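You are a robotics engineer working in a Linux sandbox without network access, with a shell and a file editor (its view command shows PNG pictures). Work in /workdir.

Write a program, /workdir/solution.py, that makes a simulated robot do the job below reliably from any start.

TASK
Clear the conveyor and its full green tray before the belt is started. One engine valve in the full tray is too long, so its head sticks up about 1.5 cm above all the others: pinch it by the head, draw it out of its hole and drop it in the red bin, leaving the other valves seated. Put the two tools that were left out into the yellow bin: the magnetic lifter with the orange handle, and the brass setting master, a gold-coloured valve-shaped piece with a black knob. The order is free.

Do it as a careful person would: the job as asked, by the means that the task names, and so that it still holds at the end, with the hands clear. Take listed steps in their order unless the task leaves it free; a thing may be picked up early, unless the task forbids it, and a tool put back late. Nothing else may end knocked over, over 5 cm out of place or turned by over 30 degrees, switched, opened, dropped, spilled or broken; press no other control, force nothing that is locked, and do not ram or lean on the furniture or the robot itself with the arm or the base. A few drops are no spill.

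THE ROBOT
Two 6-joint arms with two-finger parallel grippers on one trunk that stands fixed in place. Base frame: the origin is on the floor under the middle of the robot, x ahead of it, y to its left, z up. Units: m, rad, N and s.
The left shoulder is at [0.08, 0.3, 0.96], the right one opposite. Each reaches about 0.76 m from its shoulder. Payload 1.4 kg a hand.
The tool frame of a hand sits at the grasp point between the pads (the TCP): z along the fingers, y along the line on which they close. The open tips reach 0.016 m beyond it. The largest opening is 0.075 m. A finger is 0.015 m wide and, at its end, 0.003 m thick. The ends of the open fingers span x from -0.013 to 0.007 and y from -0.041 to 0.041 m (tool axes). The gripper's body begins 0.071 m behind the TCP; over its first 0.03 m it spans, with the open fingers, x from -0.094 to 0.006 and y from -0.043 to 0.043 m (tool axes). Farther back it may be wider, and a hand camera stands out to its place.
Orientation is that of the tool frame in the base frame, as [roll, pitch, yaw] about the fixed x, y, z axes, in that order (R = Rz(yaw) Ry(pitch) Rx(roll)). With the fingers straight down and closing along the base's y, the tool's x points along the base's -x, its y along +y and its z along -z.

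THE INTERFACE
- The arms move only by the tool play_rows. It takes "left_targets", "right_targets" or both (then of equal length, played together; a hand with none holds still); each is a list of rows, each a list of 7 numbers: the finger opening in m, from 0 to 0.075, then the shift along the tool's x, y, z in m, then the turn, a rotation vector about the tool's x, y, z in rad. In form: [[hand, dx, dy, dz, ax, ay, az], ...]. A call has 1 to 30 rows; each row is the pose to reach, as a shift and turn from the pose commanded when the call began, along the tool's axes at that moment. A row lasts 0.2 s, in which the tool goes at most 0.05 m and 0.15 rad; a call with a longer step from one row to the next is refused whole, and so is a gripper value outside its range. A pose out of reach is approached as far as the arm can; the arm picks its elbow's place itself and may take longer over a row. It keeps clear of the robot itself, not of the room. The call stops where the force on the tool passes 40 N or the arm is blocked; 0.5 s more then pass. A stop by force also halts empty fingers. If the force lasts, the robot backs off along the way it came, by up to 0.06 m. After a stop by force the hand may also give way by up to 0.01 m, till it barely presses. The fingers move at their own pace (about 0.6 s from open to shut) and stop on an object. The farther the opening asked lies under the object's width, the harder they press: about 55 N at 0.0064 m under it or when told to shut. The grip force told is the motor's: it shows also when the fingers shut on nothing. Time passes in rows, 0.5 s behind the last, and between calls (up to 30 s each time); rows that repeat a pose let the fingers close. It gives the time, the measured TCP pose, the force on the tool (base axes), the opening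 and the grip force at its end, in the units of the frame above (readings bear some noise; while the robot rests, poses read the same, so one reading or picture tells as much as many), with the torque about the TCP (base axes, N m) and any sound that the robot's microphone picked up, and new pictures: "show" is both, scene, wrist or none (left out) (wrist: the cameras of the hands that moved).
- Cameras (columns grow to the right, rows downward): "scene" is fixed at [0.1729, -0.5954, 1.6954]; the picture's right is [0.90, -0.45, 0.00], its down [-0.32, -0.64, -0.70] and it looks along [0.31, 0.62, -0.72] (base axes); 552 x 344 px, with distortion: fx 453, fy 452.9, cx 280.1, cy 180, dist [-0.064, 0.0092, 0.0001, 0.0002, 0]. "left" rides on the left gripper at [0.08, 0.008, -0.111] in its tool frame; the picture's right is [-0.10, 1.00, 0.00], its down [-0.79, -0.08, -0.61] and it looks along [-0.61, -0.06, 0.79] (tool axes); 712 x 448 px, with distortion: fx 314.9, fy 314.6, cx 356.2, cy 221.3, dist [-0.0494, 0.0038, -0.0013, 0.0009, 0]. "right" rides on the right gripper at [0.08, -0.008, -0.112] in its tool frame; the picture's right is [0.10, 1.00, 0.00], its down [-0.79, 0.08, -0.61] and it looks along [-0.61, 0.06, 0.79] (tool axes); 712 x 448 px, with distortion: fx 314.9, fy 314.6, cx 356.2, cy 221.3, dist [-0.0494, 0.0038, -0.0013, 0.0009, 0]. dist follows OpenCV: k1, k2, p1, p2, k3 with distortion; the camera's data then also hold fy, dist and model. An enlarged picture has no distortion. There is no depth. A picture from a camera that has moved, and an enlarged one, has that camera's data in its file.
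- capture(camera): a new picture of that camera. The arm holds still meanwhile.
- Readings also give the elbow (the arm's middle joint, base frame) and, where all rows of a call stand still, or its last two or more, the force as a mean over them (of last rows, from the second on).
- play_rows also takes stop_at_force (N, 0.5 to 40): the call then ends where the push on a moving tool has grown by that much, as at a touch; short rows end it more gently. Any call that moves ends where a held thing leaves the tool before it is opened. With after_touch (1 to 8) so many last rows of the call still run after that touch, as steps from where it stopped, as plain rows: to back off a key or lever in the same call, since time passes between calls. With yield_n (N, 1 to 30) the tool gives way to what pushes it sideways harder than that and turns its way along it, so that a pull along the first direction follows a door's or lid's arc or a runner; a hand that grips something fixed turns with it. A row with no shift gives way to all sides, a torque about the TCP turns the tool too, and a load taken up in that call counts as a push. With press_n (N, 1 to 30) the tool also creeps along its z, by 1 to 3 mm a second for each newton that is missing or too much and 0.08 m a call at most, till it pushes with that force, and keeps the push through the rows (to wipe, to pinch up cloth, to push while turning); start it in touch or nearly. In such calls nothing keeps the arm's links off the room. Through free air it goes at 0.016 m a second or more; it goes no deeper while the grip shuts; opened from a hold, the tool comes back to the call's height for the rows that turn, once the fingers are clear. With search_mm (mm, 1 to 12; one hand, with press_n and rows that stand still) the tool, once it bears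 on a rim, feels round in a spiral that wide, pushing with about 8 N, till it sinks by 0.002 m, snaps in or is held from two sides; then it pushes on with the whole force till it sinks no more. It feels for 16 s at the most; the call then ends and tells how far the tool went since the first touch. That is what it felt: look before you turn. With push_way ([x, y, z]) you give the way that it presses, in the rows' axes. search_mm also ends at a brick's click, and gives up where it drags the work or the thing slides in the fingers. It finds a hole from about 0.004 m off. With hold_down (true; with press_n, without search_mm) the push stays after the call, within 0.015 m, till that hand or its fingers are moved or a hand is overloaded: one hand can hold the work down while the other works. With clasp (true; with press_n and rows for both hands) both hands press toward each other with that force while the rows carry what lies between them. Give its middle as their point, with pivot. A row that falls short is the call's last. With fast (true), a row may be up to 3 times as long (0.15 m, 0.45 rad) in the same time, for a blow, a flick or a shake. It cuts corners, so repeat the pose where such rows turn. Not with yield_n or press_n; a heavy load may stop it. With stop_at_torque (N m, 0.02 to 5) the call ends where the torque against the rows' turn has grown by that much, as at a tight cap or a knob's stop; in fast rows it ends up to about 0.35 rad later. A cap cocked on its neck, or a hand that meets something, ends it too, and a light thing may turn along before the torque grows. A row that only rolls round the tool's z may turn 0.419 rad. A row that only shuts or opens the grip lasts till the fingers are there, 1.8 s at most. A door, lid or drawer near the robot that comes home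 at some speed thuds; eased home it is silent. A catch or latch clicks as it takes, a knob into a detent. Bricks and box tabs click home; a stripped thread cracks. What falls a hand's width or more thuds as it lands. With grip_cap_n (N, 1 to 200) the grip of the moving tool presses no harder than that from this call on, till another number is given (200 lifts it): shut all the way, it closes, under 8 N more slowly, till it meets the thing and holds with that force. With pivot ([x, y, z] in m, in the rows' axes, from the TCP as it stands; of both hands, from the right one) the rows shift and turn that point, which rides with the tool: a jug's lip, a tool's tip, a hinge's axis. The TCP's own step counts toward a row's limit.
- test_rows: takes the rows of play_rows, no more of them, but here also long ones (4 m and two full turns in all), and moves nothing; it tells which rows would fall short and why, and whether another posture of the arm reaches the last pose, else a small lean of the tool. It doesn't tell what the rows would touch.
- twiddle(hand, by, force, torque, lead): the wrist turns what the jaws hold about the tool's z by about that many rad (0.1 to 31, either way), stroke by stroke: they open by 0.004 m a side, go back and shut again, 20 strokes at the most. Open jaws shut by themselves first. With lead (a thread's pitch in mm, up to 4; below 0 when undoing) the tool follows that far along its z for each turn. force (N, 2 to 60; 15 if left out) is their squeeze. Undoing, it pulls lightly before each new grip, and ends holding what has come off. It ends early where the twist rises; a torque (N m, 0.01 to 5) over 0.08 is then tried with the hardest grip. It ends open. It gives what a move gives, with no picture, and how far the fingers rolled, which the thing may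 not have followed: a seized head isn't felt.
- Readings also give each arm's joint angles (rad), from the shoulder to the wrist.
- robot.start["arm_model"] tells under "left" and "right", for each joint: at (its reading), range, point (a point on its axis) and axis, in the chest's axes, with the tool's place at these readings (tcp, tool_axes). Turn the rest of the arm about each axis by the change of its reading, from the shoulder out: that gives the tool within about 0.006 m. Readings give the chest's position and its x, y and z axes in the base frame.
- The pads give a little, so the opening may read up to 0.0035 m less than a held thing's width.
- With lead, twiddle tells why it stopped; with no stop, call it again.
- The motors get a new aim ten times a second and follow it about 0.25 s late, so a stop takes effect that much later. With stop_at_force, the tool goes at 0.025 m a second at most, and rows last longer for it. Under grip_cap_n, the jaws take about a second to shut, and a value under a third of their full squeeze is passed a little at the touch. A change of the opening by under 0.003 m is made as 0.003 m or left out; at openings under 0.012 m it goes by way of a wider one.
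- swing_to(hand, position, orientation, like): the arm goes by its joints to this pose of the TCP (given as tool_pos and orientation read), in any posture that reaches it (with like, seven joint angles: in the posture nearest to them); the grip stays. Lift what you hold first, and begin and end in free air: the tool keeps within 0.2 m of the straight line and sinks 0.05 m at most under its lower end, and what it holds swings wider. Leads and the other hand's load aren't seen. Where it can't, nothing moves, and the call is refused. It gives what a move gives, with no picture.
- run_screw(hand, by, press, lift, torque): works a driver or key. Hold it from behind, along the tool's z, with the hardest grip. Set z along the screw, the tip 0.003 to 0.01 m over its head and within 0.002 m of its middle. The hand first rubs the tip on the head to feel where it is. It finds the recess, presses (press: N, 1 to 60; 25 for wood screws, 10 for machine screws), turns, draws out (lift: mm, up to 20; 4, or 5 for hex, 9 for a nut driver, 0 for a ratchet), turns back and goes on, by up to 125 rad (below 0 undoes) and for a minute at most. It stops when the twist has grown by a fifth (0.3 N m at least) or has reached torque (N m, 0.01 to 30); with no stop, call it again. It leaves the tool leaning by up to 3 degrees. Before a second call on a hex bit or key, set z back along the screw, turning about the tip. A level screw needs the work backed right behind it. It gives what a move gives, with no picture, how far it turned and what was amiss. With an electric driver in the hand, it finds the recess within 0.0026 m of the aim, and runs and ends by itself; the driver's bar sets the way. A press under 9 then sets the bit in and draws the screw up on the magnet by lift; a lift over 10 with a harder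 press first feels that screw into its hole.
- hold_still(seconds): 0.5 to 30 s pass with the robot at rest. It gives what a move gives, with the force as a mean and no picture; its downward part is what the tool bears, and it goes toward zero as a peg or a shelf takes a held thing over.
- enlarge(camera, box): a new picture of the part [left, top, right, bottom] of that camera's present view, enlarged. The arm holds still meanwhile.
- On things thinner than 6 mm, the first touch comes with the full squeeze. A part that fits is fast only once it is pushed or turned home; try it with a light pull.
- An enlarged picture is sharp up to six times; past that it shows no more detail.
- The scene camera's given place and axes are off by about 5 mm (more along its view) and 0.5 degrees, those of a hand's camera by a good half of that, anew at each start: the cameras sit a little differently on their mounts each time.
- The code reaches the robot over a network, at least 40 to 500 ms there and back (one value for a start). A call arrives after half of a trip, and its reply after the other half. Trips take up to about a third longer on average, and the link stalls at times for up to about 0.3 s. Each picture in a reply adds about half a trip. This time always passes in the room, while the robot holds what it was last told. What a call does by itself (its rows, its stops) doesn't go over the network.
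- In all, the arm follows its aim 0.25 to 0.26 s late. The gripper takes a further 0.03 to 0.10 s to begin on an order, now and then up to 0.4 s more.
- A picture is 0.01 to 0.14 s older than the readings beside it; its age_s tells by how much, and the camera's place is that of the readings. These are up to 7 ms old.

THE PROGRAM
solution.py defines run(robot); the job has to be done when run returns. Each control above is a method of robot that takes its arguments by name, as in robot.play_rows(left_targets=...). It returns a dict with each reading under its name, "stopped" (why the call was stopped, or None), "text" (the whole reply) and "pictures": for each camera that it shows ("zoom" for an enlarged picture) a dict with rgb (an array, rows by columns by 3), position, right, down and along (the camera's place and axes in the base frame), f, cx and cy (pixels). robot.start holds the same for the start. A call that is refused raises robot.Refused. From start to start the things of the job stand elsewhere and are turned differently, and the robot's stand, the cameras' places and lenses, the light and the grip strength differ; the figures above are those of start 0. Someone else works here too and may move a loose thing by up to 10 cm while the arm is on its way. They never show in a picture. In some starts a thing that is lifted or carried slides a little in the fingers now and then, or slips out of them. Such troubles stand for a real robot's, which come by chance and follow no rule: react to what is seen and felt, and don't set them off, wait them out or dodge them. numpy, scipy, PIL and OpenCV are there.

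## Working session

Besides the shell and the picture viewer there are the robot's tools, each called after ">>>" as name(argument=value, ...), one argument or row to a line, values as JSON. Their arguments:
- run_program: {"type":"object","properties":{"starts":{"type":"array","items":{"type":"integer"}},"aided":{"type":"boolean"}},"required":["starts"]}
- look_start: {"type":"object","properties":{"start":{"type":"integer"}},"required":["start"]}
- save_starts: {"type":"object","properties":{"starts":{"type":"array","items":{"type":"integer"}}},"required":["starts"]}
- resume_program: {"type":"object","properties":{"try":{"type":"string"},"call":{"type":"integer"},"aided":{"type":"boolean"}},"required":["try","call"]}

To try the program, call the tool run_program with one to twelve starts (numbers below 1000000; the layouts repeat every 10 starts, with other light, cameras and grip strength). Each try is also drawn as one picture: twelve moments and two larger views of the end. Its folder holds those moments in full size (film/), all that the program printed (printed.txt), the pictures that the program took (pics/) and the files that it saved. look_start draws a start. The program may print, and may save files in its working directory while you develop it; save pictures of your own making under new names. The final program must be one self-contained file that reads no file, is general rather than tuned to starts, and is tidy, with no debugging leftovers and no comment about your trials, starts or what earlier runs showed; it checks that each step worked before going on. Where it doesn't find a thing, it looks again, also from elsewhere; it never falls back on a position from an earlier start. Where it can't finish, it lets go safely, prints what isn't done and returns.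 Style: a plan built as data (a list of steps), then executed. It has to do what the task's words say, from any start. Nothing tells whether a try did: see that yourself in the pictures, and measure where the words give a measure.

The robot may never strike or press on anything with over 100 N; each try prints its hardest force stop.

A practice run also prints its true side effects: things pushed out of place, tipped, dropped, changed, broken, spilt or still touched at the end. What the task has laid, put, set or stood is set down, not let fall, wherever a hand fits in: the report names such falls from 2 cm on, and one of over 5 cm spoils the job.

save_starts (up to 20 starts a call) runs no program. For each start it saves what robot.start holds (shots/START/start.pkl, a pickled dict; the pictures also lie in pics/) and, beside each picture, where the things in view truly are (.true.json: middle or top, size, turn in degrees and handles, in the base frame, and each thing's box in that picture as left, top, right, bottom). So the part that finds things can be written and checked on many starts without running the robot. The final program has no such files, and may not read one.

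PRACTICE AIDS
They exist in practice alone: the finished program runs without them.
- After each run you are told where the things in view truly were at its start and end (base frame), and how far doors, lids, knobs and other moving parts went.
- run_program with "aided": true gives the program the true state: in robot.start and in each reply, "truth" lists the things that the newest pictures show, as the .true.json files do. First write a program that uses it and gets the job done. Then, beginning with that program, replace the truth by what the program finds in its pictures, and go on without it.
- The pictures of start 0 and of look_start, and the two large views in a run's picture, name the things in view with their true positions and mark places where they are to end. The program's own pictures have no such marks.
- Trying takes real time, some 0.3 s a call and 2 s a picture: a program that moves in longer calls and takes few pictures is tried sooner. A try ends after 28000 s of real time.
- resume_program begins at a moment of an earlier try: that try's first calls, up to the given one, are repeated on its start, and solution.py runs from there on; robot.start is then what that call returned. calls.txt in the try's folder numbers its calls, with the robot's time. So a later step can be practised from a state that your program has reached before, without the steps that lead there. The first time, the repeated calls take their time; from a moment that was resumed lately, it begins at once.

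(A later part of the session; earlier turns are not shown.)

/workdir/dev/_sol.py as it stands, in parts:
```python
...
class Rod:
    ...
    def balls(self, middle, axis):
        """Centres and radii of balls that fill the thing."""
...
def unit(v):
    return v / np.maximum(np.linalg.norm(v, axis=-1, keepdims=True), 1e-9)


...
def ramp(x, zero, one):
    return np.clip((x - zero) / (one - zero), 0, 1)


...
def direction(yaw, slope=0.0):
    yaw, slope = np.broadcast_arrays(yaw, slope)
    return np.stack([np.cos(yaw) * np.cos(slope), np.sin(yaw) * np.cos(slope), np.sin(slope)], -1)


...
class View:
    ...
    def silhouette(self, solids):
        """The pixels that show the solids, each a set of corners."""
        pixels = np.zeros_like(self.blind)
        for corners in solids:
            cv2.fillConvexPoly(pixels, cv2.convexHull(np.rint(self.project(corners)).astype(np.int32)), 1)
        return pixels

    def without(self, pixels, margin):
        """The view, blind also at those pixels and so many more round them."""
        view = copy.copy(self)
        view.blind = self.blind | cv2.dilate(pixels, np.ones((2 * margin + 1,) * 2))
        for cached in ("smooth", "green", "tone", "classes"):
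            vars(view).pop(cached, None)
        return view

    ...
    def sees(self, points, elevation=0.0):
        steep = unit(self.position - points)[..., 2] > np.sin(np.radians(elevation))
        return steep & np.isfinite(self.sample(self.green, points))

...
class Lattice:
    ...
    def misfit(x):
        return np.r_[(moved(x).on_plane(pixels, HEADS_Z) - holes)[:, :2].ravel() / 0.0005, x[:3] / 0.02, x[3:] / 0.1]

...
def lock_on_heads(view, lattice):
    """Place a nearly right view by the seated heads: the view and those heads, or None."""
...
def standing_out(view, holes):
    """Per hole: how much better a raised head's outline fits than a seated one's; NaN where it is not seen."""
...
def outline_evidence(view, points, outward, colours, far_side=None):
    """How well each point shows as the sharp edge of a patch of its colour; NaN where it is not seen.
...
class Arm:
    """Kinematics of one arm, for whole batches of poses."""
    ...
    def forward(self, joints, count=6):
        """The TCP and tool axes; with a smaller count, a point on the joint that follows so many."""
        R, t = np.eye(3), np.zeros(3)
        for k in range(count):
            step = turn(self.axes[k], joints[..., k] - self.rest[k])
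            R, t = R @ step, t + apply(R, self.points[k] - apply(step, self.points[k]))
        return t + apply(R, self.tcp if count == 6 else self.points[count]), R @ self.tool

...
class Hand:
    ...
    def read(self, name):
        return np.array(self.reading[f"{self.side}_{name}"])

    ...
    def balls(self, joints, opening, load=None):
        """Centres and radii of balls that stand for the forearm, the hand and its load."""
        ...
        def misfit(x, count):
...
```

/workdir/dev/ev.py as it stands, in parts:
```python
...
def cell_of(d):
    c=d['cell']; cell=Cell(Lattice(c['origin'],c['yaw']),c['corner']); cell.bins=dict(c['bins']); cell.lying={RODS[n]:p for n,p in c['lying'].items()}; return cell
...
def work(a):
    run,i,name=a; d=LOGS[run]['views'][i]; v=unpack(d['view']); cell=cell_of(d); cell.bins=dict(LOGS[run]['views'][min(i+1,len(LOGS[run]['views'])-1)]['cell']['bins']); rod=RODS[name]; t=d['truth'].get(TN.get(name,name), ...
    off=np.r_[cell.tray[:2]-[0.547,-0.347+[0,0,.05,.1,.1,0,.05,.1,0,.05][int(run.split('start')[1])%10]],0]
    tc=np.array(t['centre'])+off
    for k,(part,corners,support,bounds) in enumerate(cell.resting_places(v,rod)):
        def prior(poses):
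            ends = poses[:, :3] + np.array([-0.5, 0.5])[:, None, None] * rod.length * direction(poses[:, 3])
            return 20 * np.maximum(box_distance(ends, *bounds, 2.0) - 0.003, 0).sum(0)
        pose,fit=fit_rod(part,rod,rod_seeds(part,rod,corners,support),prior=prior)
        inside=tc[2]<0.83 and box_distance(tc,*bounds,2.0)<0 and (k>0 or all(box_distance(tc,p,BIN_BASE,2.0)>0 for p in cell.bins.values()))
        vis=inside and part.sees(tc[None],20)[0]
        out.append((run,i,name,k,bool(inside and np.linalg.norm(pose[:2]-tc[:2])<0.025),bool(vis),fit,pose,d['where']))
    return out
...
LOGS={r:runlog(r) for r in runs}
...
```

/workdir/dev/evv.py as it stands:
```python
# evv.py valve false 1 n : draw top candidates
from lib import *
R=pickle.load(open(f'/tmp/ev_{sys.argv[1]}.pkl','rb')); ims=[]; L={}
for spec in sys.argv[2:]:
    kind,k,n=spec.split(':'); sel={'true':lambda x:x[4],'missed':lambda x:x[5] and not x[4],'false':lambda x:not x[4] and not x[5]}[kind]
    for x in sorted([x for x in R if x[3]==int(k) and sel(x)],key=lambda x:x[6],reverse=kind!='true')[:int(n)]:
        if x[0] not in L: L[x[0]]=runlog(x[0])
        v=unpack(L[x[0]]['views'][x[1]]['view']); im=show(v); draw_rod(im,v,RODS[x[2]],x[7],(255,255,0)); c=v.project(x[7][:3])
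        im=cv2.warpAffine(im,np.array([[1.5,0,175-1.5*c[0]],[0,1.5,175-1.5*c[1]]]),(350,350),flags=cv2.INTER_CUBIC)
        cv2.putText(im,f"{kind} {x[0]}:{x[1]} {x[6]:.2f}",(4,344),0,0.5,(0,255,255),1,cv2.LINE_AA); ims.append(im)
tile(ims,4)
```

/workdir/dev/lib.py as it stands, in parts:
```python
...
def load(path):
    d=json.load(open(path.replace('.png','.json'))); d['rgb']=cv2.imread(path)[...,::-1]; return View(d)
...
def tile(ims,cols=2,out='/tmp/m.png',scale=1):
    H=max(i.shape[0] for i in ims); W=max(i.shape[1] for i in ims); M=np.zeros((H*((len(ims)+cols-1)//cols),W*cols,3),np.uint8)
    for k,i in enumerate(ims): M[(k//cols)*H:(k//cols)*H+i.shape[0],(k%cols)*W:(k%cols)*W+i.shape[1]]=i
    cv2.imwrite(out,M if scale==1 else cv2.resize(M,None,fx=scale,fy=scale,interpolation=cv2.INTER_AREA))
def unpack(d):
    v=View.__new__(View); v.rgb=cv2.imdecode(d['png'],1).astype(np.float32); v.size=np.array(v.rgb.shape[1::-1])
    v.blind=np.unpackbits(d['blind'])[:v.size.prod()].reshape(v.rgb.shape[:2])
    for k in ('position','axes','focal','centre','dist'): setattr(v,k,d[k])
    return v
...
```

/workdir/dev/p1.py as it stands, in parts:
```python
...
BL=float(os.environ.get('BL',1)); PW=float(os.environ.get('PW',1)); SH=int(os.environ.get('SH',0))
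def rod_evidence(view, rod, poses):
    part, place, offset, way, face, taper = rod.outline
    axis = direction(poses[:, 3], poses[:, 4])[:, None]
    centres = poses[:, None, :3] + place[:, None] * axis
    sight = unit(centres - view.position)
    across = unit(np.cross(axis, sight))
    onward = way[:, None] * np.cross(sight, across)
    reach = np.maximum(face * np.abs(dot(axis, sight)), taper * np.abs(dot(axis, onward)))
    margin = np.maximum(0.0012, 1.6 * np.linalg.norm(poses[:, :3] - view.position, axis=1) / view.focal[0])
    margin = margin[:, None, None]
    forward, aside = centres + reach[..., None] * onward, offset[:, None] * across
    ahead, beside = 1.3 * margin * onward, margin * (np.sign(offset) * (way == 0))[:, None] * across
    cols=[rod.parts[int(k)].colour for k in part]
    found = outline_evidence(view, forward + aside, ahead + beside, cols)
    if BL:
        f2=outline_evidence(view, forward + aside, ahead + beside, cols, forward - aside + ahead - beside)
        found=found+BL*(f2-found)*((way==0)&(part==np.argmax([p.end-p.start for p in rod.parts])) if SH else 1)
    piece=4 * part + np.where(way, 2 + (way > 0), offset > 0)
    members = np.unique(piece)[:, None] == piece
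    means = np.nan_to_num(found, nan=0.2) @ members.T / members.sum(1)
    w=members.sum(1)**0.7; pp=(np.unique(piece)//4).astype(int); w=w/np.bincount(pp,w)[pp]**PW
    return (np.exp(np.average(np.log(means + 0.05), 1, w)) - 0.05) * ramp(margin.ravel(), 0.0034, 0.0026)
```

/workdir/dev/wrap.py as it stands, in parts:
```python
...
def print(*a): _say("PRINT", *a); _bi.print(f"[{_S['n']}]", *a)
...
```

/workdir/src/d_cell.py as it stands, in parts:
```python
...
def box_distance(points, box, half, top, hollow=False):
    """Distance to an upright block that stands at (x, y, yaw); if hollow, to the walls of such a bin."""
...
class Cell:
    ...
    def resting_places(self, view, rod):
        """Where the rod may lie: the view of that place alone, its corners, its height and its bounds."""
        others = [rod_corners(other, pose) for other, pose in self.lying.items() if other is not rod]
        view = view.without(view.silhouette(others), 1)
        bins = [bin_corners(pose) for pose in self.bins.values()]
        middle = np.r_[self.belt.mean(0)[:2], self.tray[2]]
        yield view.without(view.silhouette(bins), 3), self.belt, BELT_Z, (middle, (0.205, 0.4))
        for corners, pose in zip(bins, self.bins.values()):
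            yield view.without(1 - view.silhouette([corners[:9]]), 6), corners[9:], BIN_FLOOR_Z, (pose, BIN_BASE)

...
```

View /tmp/m.png

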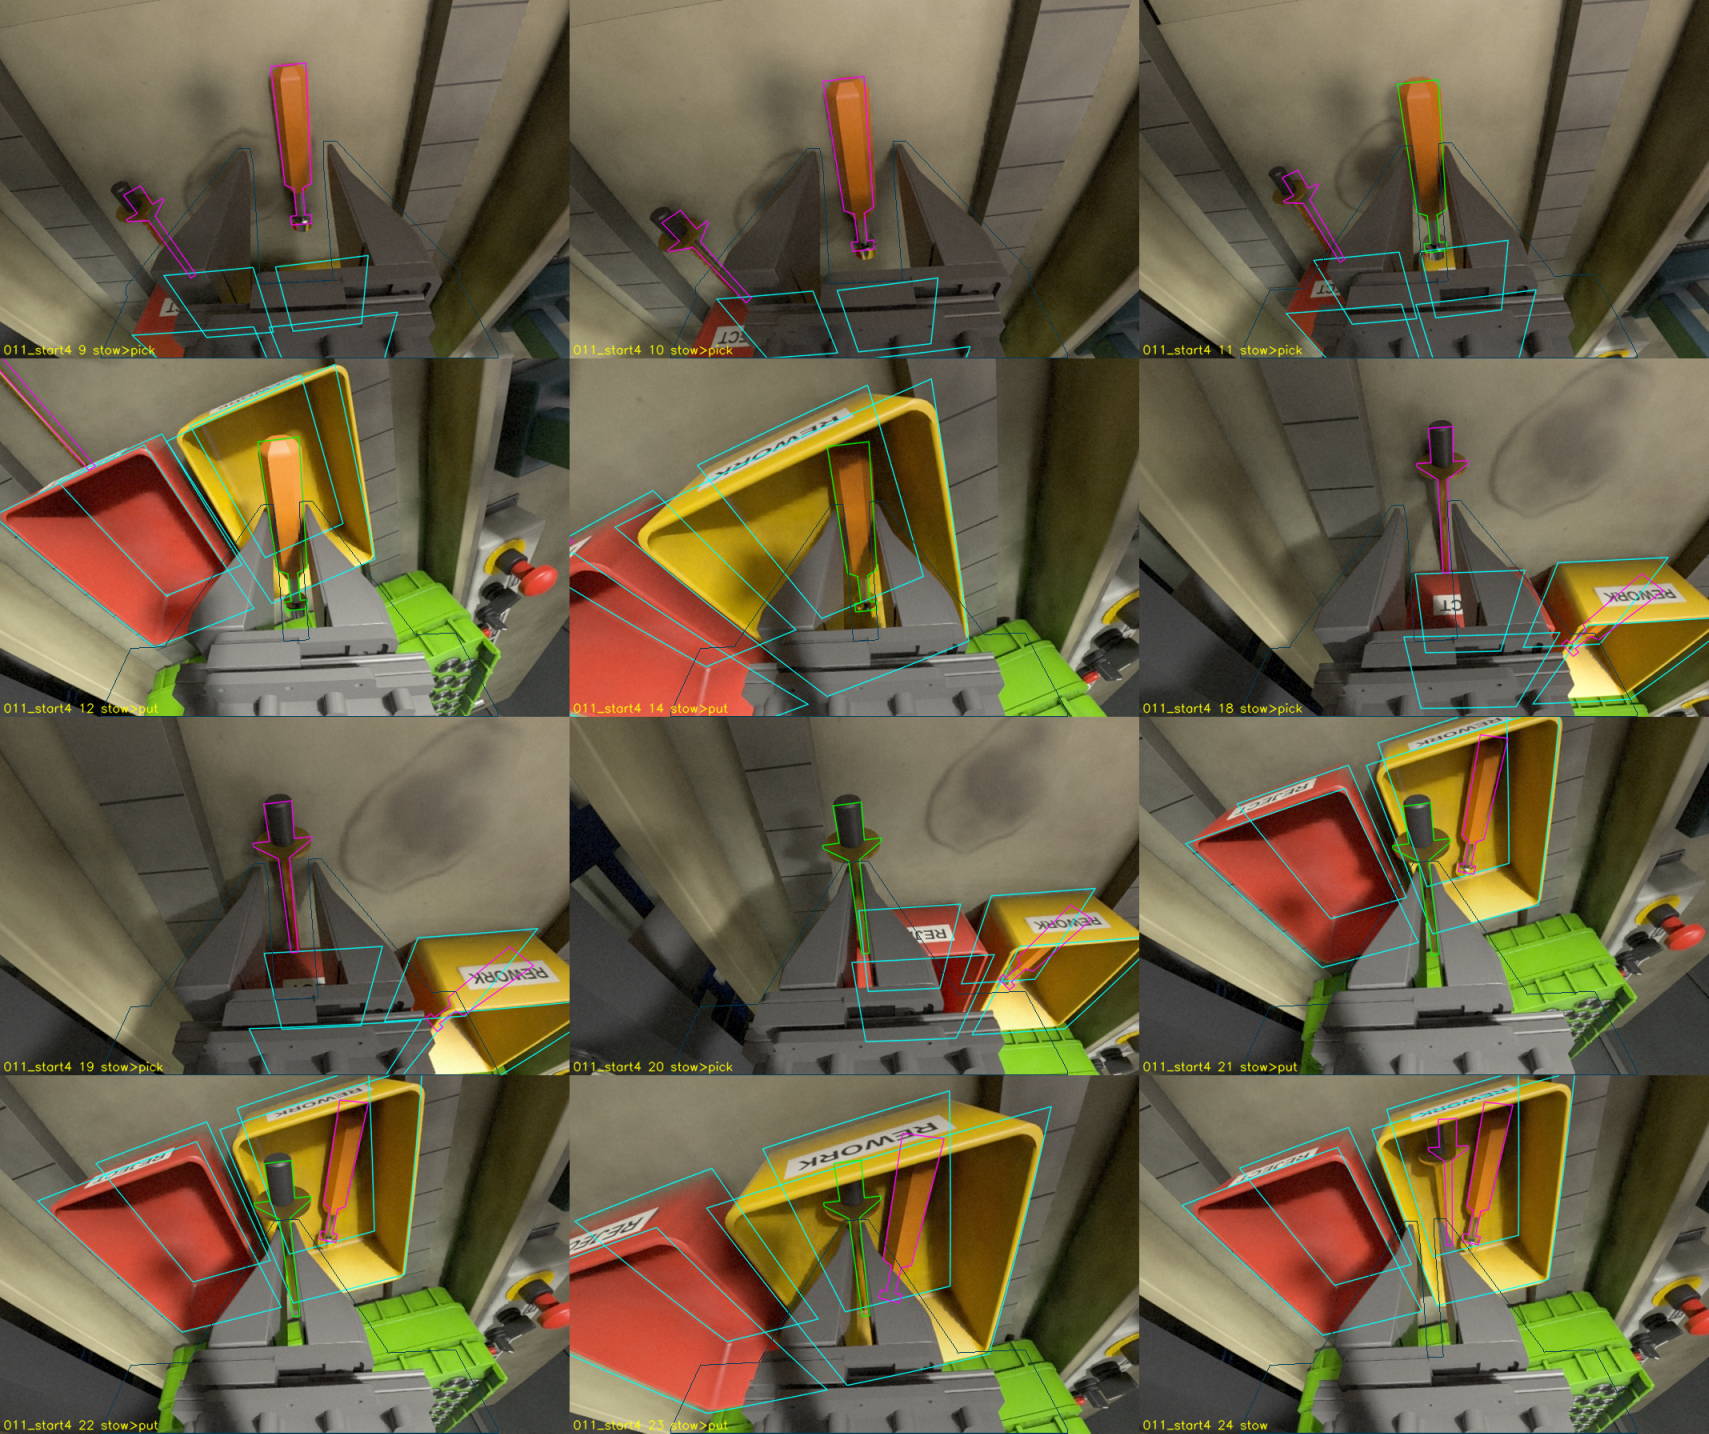

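```bash
cd /workdir; python3 - <<'EOF'
s=open('dev/ev.py').read()
old=s[s.index("            ends = poses"):s.index("        pose,fit=fit_rod")]
new='''            centres, radii = rod.balls(poses[:, None, :3], direction(poses[:, 3])[:, None])
            return 40 * np.maximum(box_distance(centres, *bounds, 2.0) + radii - 0.004, 0).max(1)
'''
s=s.replace(old,new)
open('dev/ev.py','w').write(s)
s=open('dev/p1.py').read()
s=s.replace("    return (np.exp(","""    fac=1
    if CT:
        k=np.argmax([p.end-p.start for p in rod.parts]); sh=rod.parts[k]
        pl=np.repeat(np.array([-1,1])[:,None]*(rod.length/2+np.arange(0.004,0.02,0.003)),2); sd=np.tile([-1,1],len(pl)//2)
        c=poses[:, None, :3] + pl[:, None] * axis; ac=unit(np.cross(axis,unit(c-view.position)))*sd[:,None]
        e=np.nan_to_num(outline_evidence(view,c+sh.radius*ac,margin*ac,[sh.colour]*len(pl))).reshape(len(poses),2,-1,2)
        cont=e.mean(2).min(-1).max(1); own=means[:,np.isin(np.unique(piece),[4*k,4*k+1])].mean(1)
        fac=1-CT*ramp(cont/(own+1e-3),0.3,0.9)
    return fac*(np.exp(""").replace("def rod_evidence","CT=float(os.environ.get('CT',0))\ndef rod_evidence")
open('dev/p1.py','w').write(s)
s=open('src/d_cell.py').read()
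s=s.replace("view.without(view.silhouette(bins), 3)","view.without(view.silhouette(bins), 7)")
open('src/d_cell.py','w').write(s)
EOF
cd dev; for cfg in "0 0.6 0 0" "0 0.6 0 0.5" "1 0.6 1 0.5" ; do set -- $cfg; echo "== BL=$1 PW=$2 SH=$3 CT=$4"; for n in valve master lifter; do BL=$1 PW=$2 SH=$3 CT=$4 PATCH=p1.py python3 ev.py $n 2>&1 | tail -3 | grep -v "red TRUE 0"; done; done
```

```text
== BL=0 PW=0.6 SH=0 CT=0
belt TRUE 0  | missed  | false 0.62(11s3:6) 0.61(11s2:6) 0.60(10s3:6) 0.60(11s4:6)
red TRUE 5 0.56(11s3:44) 0.61(11s3:37) 0.64(10s0:39) 0.66(11s6:40) 0.74(11s2:37) | missed  | false 0.57(10s0:6) 0.56(11s4:6) 0.55(10s3:6) 0.54(11s4:42)
yellow TRUE 0  | missed  | false 0.63(10s3:6) 0.61(11s3:6) 0.60(11s6:6) 0.59(11s4:6)
belt TRUE 19 0.30(11s6:7) 0.34(11s2:7) 0.35(10s0:7) 0.57(10s3:6) 0.59(10s0:18) 0.60(10s3:11) 0.61(11s2:16) | missed  | false 0.33(10s3:7) 0.32(11s3:7) 0.30(11s4:7) 0.25(10s0:16)
yellow TRUE 5 0.47(11s6:25) 0.49(11s3:25) 0.50(11s4:25) 0.51(11s2:25) 0.52(10s0:27) | missed  | false 0.42(11s4:6) 0.40(11s6:6) 0.39(10s0:6) 0.38(10s3:6)
belt TRUE 7 0.58(10s3:7) 0.61(11s3:7) 0.61(11s6:7) 0.62(10s3:11) 0.64(11s4:7) 0.64(10s0:7) 0.64(11s2:7) | missed  | false 0.38(10s3:20) 0.38(10s3:28) 0.37(10s3:24) 0.37(10s0:18)
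yellow TRUE 11 0.60(11s4:25) 0.60(11s6:16) 0.63(11s2:25) 0.64(11s4:16) 0.64(10s3:20) 0.65(11s6:25) 0.69(11s3:16) | missed  | false 0.29(10s0:6) 0.22(11s3:6) 0.22(10s0:7) 0.21(11s6:7)
== BL=0 PW=0.6 SH=0 CT=0.5
belt TRUE 0  | missed  | false 0.62(11s3:6) 0.61(11s2:6) 0.61(10s0:6) 0.60(10s3:6)
red TRUE 5 0.56(11s3:44) 0.61(11s3:37) 0.64(10s0:39) 0.66(11s6:40) 0.74(11s2:37) | missed  | false 0.57(10s0:6) 0.56(11s4:6) 0.55(10s3:6) 0.54(11s3:6)
yellow TRUE 0  | missed  | false 0.63(10s3:6) 0.61(11s3:6) 0.60(11s6:6) 0.59(11s4:6)
belt TRUE 19 0.30(11s6:7) 0.34(11s2:7) 0.35(10s0:7) 0.57(10s3:6) 0.60(10s0:18) 0.60(10s3:11) 0.61(11s2:16) | missed  | false 0.33(10s3:7) 0.32(11s3:7) 0.29(11s4:7) 0.25(10s0:16)
yellow TRUE 5 0.47(11s6:25) 0.49(11s3:25) 0.50(11s4:25) 0.51(11s2:25) 0.52(10s0:27) | missed  | false 0.42(11s4:6) 0.40(11s6:6) 0.39(10s0:6) 0.38(10s3:6)
belt TRUE 7 0.58(10s3:7) 0.61(11s3:7) 0.62(10s3:11) 0.62(11s6:7) 0.64(11s4:7) 0.64(10s0:7) 0.64(11s2:7) | missed  | false 0.38(10s3:20) 0.38(10s3:28) 0.37(10s0:18) 0.37(10s3:24)
yellow TRUE 11 0.60(11s4:25) 0.60(11s6:16) 0.63(11s2:25) 0.64(11s4:16) 0.64(10s3:20) 0.65(11s6:25) 0.69(11s3:16) | missed  | false 0.29(10s0:6) 0.22(11s3:6) 0.22(10s0:7) 0.21(11s6:7)
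== BL=1 PW=0.6 SH=1 CT=0.5
belt TRUE 0  | missed  | false 0.56(11s4:6) 0.53(11s3:6) 0.52(10s0:6) 0.51(10s3:6)
red TRUE 6 0.28(11s4:49) 0.54(11s3:44) 0.55(11s3:37) 0.56(10s0:39) 0.59(11s6:40) 0.68(11s2:37) | missed  | false 0.45(11s4:6) 0.43(11s2:6) 0.42(10s0:6) 0.41(11s3:6)
yellow TRUE 0  | missed  | false 0.33(11s4:49) 0.26(11s2:6) 0.24(11s6:40) 0.23(10s0:39)
belt TRUE 21 0.25(10s0:16) 0.30(11s6:7) 0.31(11s3:7) 0.34(11s2:7) 0.34(10s0:7) 0.53(10s3:6) 0.58(10s0:18) | missed  | false 0.31(10s3:7) 0.28(11s4:7) 0.24(11s3:25) 0.21(11s2:25)
yellow TRUE 5 0.28(11s6:25) 0.33(11s3:25) 0.36(11s2:25) 0.36(10s0:27) 0.37(11s4:25) | missed  | false 0.29(11s4:16) 0.29(10s3:20) 0.29(11s6:16) 0.27(11s3:16)
belt TRUE 7 0.58(10s3:7) 0.59(11s4:7) 0.61(11s3:7) 0.61(10s3:11) 0.61(11s6:7) 0.63(11s2:7) 0.64(10s0:7) | missed  | false 0.38(10s3:20) 0.38(10s3:28) 0.37(10s3:24) 0.37(10s0:18)
yellow TRUE 11 0.57(11s4:25) 0.59(11s3:16) 0.60(11s6:16) 0.61(11s6:25) 0.61(11s4:16) 0.63(11s2:25) 0.64(10s3:20) | missed  | false 0.29(10s0:6) 0.22(11s3:6) 0.22(10s0:7) 0.21(11s6:7)
```

```bash
cd /workdir/dev; python3 evv.py valve false:0:8 false:1:4 false:2:0; cp /tmp/m.png /tmp/a.png; python3 evv.py master true:2:4; python3 -c "
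import cv2,numpy as np
cv2.imwrite('/tmp/m.png',np.vstack([cv2.imread('/tmp/a.png'),cv2.imread('/tmp/m.png')]))"
```

```text
(no output)
```

View /tmp/m.png

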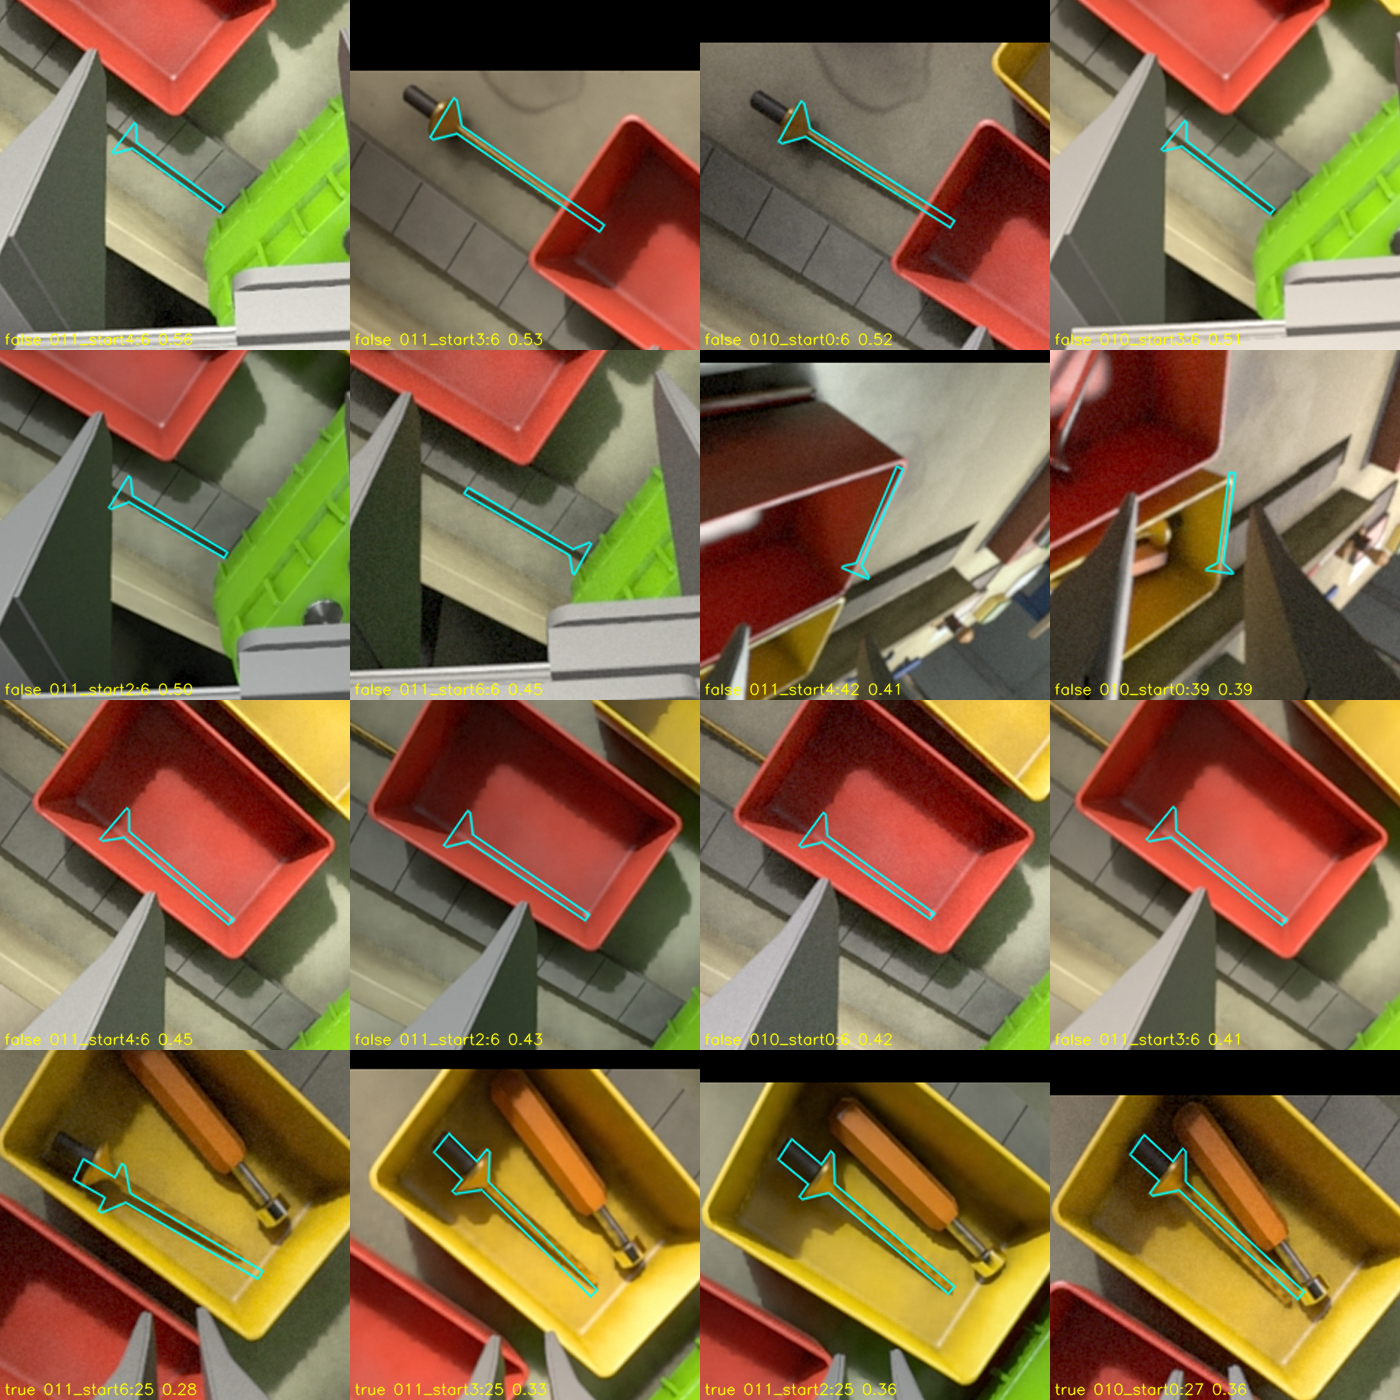

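```bash
cd /workdir; for r in runs/011_start*; do echo $r; grep -h "holes\|miscount\|offsets\|camera_offset\| cell " $r/dbg.txt | awk '!/offsets/ || 1' | cut -c1-140 | grep -v "^$" | awk '/offsets/{l=$0; next} {if(l && /miscount/){print l; l=""} print}' | head -9; done; cat dev/t15.py dev/t20.py
```

```text
runs/011_start2
[  1    0.0] cell [ 0.5477 -0.3064  0.0118]
[  1    0.0] miscount [0. 0. 0.]
[  1    0.0] cell [ 0.5477 -0.3064  0.0118]
[  8   22.3] camera_offset [-1.1 -1.7  2.2]
[  8   22.3] offsets [-0.52  0.17  0.06  0.67  2.07  1.  ] [ -9.1 -18.2  -2. ] misfit 0.68
[  8   22.3] miscount [0. 0. 0.]
[ 85  219.0] camera_offset [ 3.9  0.2 -3.3]
[ 85  219.0] offsets [-0.1  -0.24 -0.01  4.23 -0.36 -0.57] [ 16.  -10.9  -2.4] misfit 0.47
[ 85  219.0] miscount [0. 0. 0.]
runs/011_start3
[  1    0.0] cell [ 0.5449 -0.2479  0.0013]
[  1    0.0] miscount [0. 0. 0.]
[  1    0.0] cell [ 0.5449 -0.2479  0.0013]
[  8   24.3] camera_offset [-2.8  1.7  0.2]
[  8   24.3] offsets [-0.14 -0.11 -0.08 -1.23  0.85 -2.1 ] [-13.2  -4.9  -2.5] misfit 0.47
[  8   24.3] miscount [0. 0. 0.]
[ 75  207.9] camera_offset [1.1 3.6 0.6]
[ 75  207.9] offsets [ 0.34 -0.14  0.06  7.46 -0.46  0.11] [26.8 -2.9 -5.2] misfit 0.52
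[ 75  207.9] miscount [0. 0. 0.]
runs/011_start4
[  1    0.0] cell [ 0.5425 -0.2555 -0.0145]
[  1    0.0] miscount [0. 0. 0.]
[  1    0.0] cell [ 0.5425 -0.2555 -0.0145]
[  8   20.9] camera_offset [ 0.5 -1.   3.4]
[  8   20.9] offsets [ 0.14 -0.06  0.03  2.83  0.33  2.15] [ 7.2 -2.2 -1.9] misfit 0.5
[  8   20.9] miscount [0. 0. 0.]
[ 81  194.8] camera_offset [-0.9 -0.9  0.3]
[ 81  194.8] offsets [-0.24 -0.07 -0.14 -2.39  0.65 -1.68] [-18.7  -1.    3.6] misfit 0.53
[ 81  194.8] miscount [0. 0. 0.]
runs/011_start6
[  1    0.0] cell [ 0.5535 -0.2837  0.0006]
[  1    0.0] miscount [0. 0. 0.]
[  1    0.0] cell [ 0.5535 -0.2837  0.0006]
[  7   22.8] camera_offset [-2.  -1.2  1.6]
[  7   22.8] offsets [ 0.02 -0.12 -0.04  1.05  1.25 -1.3 ] [ 4.5  9.8 -3.5] misfit 0.32
[  7   22.8] miscount [0. 0. 0.]
[ 76  204.0] camera_offset [-0.8  0.4 -0.6]
[ 76  204.0] offsets [-0.   -0.24 -0.1   0.84 -1.04  2.42] [7.5 9.3 1. ] misfit 0.35
[ 76  204.0] miscount [0. 0. 0.]
from lib import *
for run,st in (('006_start8',8),('006_start2',2),('006_start3',3)):
    LOG=pickle.load(open(f'../runs/{run}/log.pkl','rb')); T=truth(st); lv=np.r_[T['long engine valve']['centre'][:2],HEADS_Z]
    class Rb: start=pickle.load(open(f'../shots/{st}/start.pkl','rb'))
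    for tag,n,p,R,r in LOG[:17]:
        h=Hand(Rb(),n); h.reading=r; h.play=lambda *a,**k:0; v=h.look()
        o=discover_lattice(v); o2=o and lock_on_heads(*o)
        if not o2: print(st,tag,'no lattice'); continue
        (w,heads),lat=o2,o[1]; S=turn(UP,-lat.yaw); true=Lattice(lv,0.0)
        pos=S@(w.position-lat.origin); w=w.placed(true.nearest(v.position-pos)+pos,S@w.axes)
        cell=Cell(true,lv+[0.372-0.582,-0.124+0.288,0]); holes=lv+combinations(*[np.arange(-16,17)]*2)@true.steps; holes=holes[cell.has_hole(holes)]
        C=np.where(w.sees(holes,20),standing_out(w,holes),np.nan); k=np.argsort(-np.nan_to_num(C,nan=-9))[:3]; i0=np.linalg.norm(holes-lv,axis=1).argmin()
        el=lambda i:np.degrees(np.arcsin(unit(w.position-holes[i])[2]))
        print(st,tag,len(holes),'n',np.isfinite(C).sum(),'med',np.nanmedian(C).round(2),'true',C[i0].round(2),f'el {el(i0):.0f} |',*[f'{(holes[i,:2]-lv[:2]).round(2)}{C[i]:.2f}@{el(i):.0f}' for i in k])
from lib import *
import glob
# tray corner from every logged scene zoom
for f in sorted(glob.glob('../runs/0[01]*/log.pkl')):
    L=pickle.load(open(f,'rb'))
    if 'views' not in L or not L['views'] or L['views'][0].get('where')!='find_tray': continue
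    d=L['views'][0]; v=unpack(d['view']); found=discover_lattice(v); lk=lock_on_heads(*found); lat=found[1]
    places=np.sort(to_local(lk[1],lat.origin,lat.yaw),0); c=lat.nearest(lat.origin+turn(UP,lat.yaw)@[places[1,0],places[-2,1],0])
    m=Cell(lat,c).miscount([lk[0]]); print(f[8:18],m,Cell(lat,c-m).tray,np.array(d['truth']['long engine valve']['centre'][:2])-[0.035,0.059])
for s in range(20):
    st=pickle.load(open(f'../shots/{s}/start.pkl','rb')); v=View(st['pictures']['scene']); found=discover_lattice(v); lk=found and lock_on_heads(*found)
    if not lk: print(s,'none'); continue
    lat=found[1]; places=np.sort(to_local(lk[1],lat.origin,lat.yaw),0); c=lat.nearest(lat.origin+turn(UP,lat.yaw)@[places[1,0],places[-2,1],0])
    m=Cell(lat,c).miscount([lk[0]]); print(s,len(lk[1]),m[:2],((Cell(lat,c-m).tray[:2]-np.array(truth(s)['long engine valve']['centre'][:2])+[0.035,0.059])*1000).round(), 'bin',((fit_bin(lk[0],RED,np.array([[0.35,-0.1],[0.75,0.6]]))[0][:2]-truth(s)['reject bin']['centre'][:2])*1000).round())
```

```bash
cd /workdir; for r in runs/011_start*; do echo $r; grep -h "holes" $r/dbg.txt | cut -c1-140; done; cd dev; cat > t21.py <<'EOF'
# standing_out in all locked right-hand views before the draw: true score and best false one
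from lib import *
from ev import cell_of, LOGS
for r,L in LOGS.items():
    for i,d in enumerate(L['views']):
        if d.get('side') and d['cell'] and not d['load'] and ('find_long' in d['where'] or 'draw' in d['where']):
            cell=cell_of(d); lk=lock_on_heads(unpack(d['view']),cell.lattice)
            if not lk: print(r,i,'no lock'); continue
            H=cell.holes; i0=np.linalg.norm(H[:,:2]-cell.tray[:2]-[0.035,0.059],axis=1).argmin(); C=np.where(lk[0].sees(H,25),standing_out(lk[0],H),np.nan)
            el=lambda i:np.degrees(np.arcsin(unit(lk[0].position-H[i])[2])); o=C.copy(); o[i0]=np.nan; k=np.nanargmax(o)
            print(r,i,d['where'][7:],'seated' if d['truth']['long engine valve']['centre'][1]<-0.1 else 'gone',np.isfinite(C).sum(),f'true {C[i0]:.2f}@{el(i0):.0f} false {o[k]:.2f}@{el(k):.0f}')
EOF
python3 t21.py
```

```text
runs/011_start2
[ 87  228.3] holes [ 0.583 -0.247]0.42 [ 0.511 -0.084]-0.03 [ 0.727 -0.526]-0.15
runs/011_start3
[ 77  216.1] holes [ 0.581 -0.189]0.42 [ 0.51  -0.025]0.01 [ 0.487 -0.048]-0.08
[108  283.7] holes [ 0.51  -0.025]0.04 [ 0.487 -0.048]-0.06 [ 0.557 -0.025]-0.07
[110  290.1] holes [ 0.37  -0.072]-0.11 [ 0.393 -0.095]-0.12 [ 0.37  -0.119]-0.14
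[113  300.1] holes [ 0.417 -0.353]-0.12 [ 0.44  -0.376]-0.19 [ 0.393 -0.376]-0.20
[119  316.4] holes [ 0.463 -0.025]0.03 [ 0.416 -0.025]-0.01 [ 0.44  -0.048]-0.04
[123  343.9] holes [ 0.51  -0.025]0.03 [ 0.557 -0.025]-0.04 [ 0.487 -0.048]-0.05
[125  350.2] holes [ 0.417 -0.118]-0.14 [ 0.417 -0.165]-0.14 [ 0.37  -0.119]-0.15
[128  360.2] holes [ 0.417 -0.353]-0.13 [ 0.44  -0.376]-0.19 [ 0.393 -0.376]-0.20
[134  376.5] holes [ 0.463 -0.025]0.01 [ 0.416 -0.025]-0.01 [ 0.44  -0.048]-0.09
runs/011_start4
[ 83  202.1] holes [ 0.579 -0.197]0.35 [ 0.511 -0.032]0.06 [ 0.488 -0.055]-0.10
[137  305.8] holes [ 0.511 -0.032]0.06 [ 0.464 -0.031]-0.04 [ 0.716 -0.48 ]-0.12
[139  311.6] holes [ 0.37  -0.077]-0.11 [ 0.393 -0.1  ]-0.11 [ 0.369 -0.123]-0.12
[142  321.4] holes [ 0.389 -0.381]-0.14 [ 0.412 -0.405]-0.19 [ 0.388 -0.428]-0.20
[144  328.2] holes [ 0.511 -0.032]-0.03 [ 0.717 -0.386]-0.41 [ 0.558 -0.032]-0.42
[146  332.4] holes [ 0.579 -0.197]0.21 [ 0.716 -0.48 ]-0.13 [ 0.65  -0.127]-0.22
[148  336.9] holes [ 0.418 -0.03 ]0.04 [ 0.464 -0.031]-0.01 [ 0.716 -0.48 ]-0.12
[152  363.8] holes [ 0.511 -0.032]0.06 [ 0.488 -0.055]-0.03 [ 0.72  -0.199]-0.16
[154  369.4] holes [ 0.37  -0.077]-0.03 [ 0.369 -0.123]-0.08 [ 0.393 -0.1  ]-0.10
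[157  378.7] holes [ 0.389 -0.381]-0.14 [ 0.412 -0.405]-0.17 [ 0.388 -0.428]-0.20
[159  385.4] holes [ 0.511 -0.032]-0.01 [ 0.534 -0.056]-0.35 [ 0.558 -0.032]-0.37
[161  389.5] holes [ 0.716 -0.48 ]-0.18 [ 0.674 -0.104]-0.25 [ 0.65  -0.127]-0.26
[163  394.1] holes [ 0.418 -0.03 ]0.02 [ 0.464 -0.031]-0.02 [ 0.367 -0.264]-0.15
runs/011_start6
[ 78  211.6] holes [ 0.519 -0.06 ]0.12 [ 0.496 -0.084]-0.04 [ 0.566 -0.06 ]-0.25
[ 80  217.4] holes [ 0.402 -0.131]-0.13 [ 0.449 -0.131]-0.13 [ 0.378 -0.154]-0.14
[ 83  227.2] holes [ 0.379 -0.388]-0.11 [ 0.425 -0.388]-0.13 [ 0.425 -0.435]-0.14
[ 85  234.0] holes [ 0.589 -0.224]0.39 [ 0.566 -0.06 ]-0.23 [ 0.73  -0.271]-0.44
[121  301.9] holes [ 0.519 -0.06 ]0.11 [ 0.496 -0.084]-0.04 [ 0.73  -0.271]-0.14
[123  308.3] holes [ 0.425 -0.201]-0.11 [ 0.402 -0.131]-0.12 [ 0.402 -0.084]-0.13
[126  318.3] holes [ 0.425 -0.388]-0.11 [ 0.379 -0.388]-0.12 [ 0.402 -0.412]-0.13
[128  324.9] holes [ 0.566 -0.06 ]-0.20 [ 0.73  -0.412]-0.38 [ 0.73  -0.271]-0.50
[130  329.3] holes [ 0.73  -0.412]-0.34 [ 0.73  -0.318]-0.46 [ 0.73  -0.224]-0.56
[132  333.8] holes [ 0.425 -0.061]0.01 [ 0.472 -0.061]-0.05 [ 0.683 -0.505]-0.14
010_start0 31 find_long_valve>look_at seated 82 true 0.43@43 false 0.06@39
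010_start0 32 draw seated 27 true 0.30@38 false -0.12@38
010_start0 33 draw seated 14 true 0.09@30 false -0.15@30
010_start0 34 draw seated 4 true nan@23 false -0.68@40
011_start2 29 find_long_valve>look_at seated 86 true 0.42@42 false -0.03@37
011_start2 30 draw seated 32 true 0.19@38 false -0.37@29
011_start2 31 draw seated 15 true 0.03@30 false -0.31@38
011_start2 32 draw seated 9 true nan@25 false -0.25@25
011_start3 29 find_long_valve>look_at seated 81 true 0.42@42 false 0.01@36
011_start3 30 draw seated 29 true 0.19@39 false -0.24@29
011_start3 31 draw seated 14 true 0.03@31 false -0.18@31
011_start3 32 draw seated 10 true 0.12@25 false -0.21@26
011_start3 38 find_long_valve>look_at gone 81 true nan@42 false 0.04@36
011_start3 39 find_long_valve>look_at gone 39 true nan@53 false -0.11@68
011_start3 40 find_long_valve>look_at gone 48 true nan@42 false -0.12@88
011_start3 41 no lock
011_start3 42 no lock
011_start3 43 find_long_valve>look_at gone 79 true -0.29@35 false 0.03@35
011_start3 45 find_long_valve>look_at gone 75 true nan@41 false 0.03@34
011_start3 46 find_long_valve>look_at gone 39 true nan@53 false -0.14@82
011_start3 47 find_long_valve>look_at gone 48 true nan@42 false -0.13@88
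011_start3 48 no lock
011_start3 49 no lock
011_start3 50 find_long_valve>look_at gone 74 true -0.19@34 false 0.01@35
011_start4 29 find_long_valve>look_at seated 84 true 0.35@38 false 0.06@33
011_start4 30 draw seated 21 true 0.20@34 false -0.21@34
011_start4 31 draw seated 12 true 0.02@27 false -0.17@34
011_start4 32 draw seated 4 true nan@20 false -0.78@34
011_start4 43 find_long_valve>look_at gone 89 true nan@39 false 0.06@34
011_start4 44 find_long_valve>look_at gone 38 true nan@50 false -0.11@68
011_start4 45 find_long_valve>look_at gone 47 true nan@38 false -0.14@87
011_start4 46 find_long_valve>look_at gone 39 true nan@45 false -0.03@42
011_start4 47 find_long_valve>look_at gone 50 true 0.21@35 false -0.13@26
011_start4 48 find_long_valve>look_at gone 73 true nan@31 false 0.04@36
011_start4 50 find_long_valve>look_at gone 78 true nan@38 false 0.06@33
011_start4 51 find_long_valve>look_at gone 40 true nan@49 false -0.03@69
011_start4 52 find_long_valve>look_at gone 48 true nan@38 false -0.14@87
011_start4 53 find_long_valve>look_at gone 42 true nan@46 false -0.01@43
011_start4 54 find_long_valve>look_at gone 49 true nan@35 false -0.18@26
011_start4 55 find_long_valve>look_at gone 72 true nan@31 false 0.02@35
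011_start6 29 find_long_valve>look_at seated 80 true nan@40 false 0.12@36
011_start6 30 find_long_valve>look_at seated 42 true nan@51 false -0.13@75
011_start6 31 find_long_valve>look_at seated 43 true nan@40 false -0.11@81
011_start6 32 find_long_valve>look_at seated 47 true 0.39@48 false -0.23@41
011_start6 33 draw seated 25 true 0.20@37 false -0.21@32
011_start6 34 draw seated 17 true 0.03@30 false -0.18@38
011_start6 35 draw seated 5 true nan@24 false -0.61@40
011_start6 41 find_long_valve>look_at gone 83 true nan@40 false 0.11@36
011_start6 42 find_long_valve>look_at gone 48 true nan@51 false -0.11@85
011_start6 43 find_long_valve>look_at gone 44 true nan@40 false -0.11@84
011_start6 44 find_long_valve>look_at gone 45 true nan@48 false -0.20@41
011_start6 45 find_long_valve>look_at gone 44 true nan@39 false -0.34@28
011_start6 46 find_long_valve>look_at gone 73 true nan@32 false 0.01@37
```

```bash
cd /workdir/dev; cat > t22.py <<'EOF'
from lib import *
import re
from ev import LOGS
for r,L in LOGS.items():
    s=int(r.split('start')[1]); st=pickle.load(open(f'../shots/{s%10}/start.pkl','rb')); txt=open(f'../runs/{r}/dbg.txt').read()
    num=lambda t:np.array(t.split(),float)
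    tray=num(re.findall(r'cell \[(.*?)\]',txt)[-1]); true=[0.547,-0.347+[0,0,.05,.1,.1,0,.05,.1,0,.05][s%10]]
    offs=re.findall(r'offsets \[(.*?)\] \[(.*?)\] misfit.*\n.*miscount',txt)
    for side,(o,t) in zip(('left','right'),offs):
        a=Arm(st,side); home=np.clip(np.array(st[side+'_joint angles'])[a.used],*a.limits.T)
        e=a.forward(home+np.radians(num(o)))[0]+num(t)/1000-a.forward(home)[0]
        print(r,side,'cell err',((tray[:2]-true)*1000).round(),np.degrees(tray[2]).round(1),'home dev',(e*1000).round(),'hand-only err',((tray[:2]-true-e[:2])*1000).round(),'j1',num(o)[0])
EOF
python3 t22.py
```

```text
010_start0 left cell err [-11.  -9.] -0.1 home dev [ 8. 14. -3.] hand-only err [-19. -23.] j1 -0.07
010_start0 right cell err [-11.  -9.] -0.1 home dev [13. 14.  2.] hand-only err [-24. -23.] j1 -0.49
010_start3 left cell err [-2. -1.] 0.1 home dev [-7.  0. -2.] hand-only err [ 5. -1.] j1 -0.16
011_start2 left cell err [ 1. -9.] 0.7 home dev [-12. -10.  -3.] hand-only err [13.  1.] j1 -0.52
011_start2 right cell err [ 1. -9.] 0.7 home dev [ 2. -0. -2.] hand-only err [-1. -9.] j1 -0.1
011_start3 left cell err [-2. -1.] 0.1 home dev [-8. -0. -2.] hand-only err [ 6. -1.] j1 -0.14
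011_start3 right cell err [-2. -1.] 0.1 home dev [ 3. 18. -4.] hand-only err [ -5. -19.] j1 0.34
011_start4 left cell err [-5. -9.] -0.8 home dev [-5. -4. -2.] hand-only err [ 1. -5.] j1 0.14
011_start4 right cell err [-5. -9.] -0.8 home dev [-12. -11.   6.] hand-only err [8. 2.] j1 -0.24
011_start6 left cell err [ 6. 13.] 0.0 home dev [ 0. 14. -3.] hand-only err [ 6. -1.] j1 0.02
011_start6 right cell err [ 6. 13.] 0.0 home dev [ 7. 16.  2.] hand-only err [-0. -2.] j1 -0.0
```

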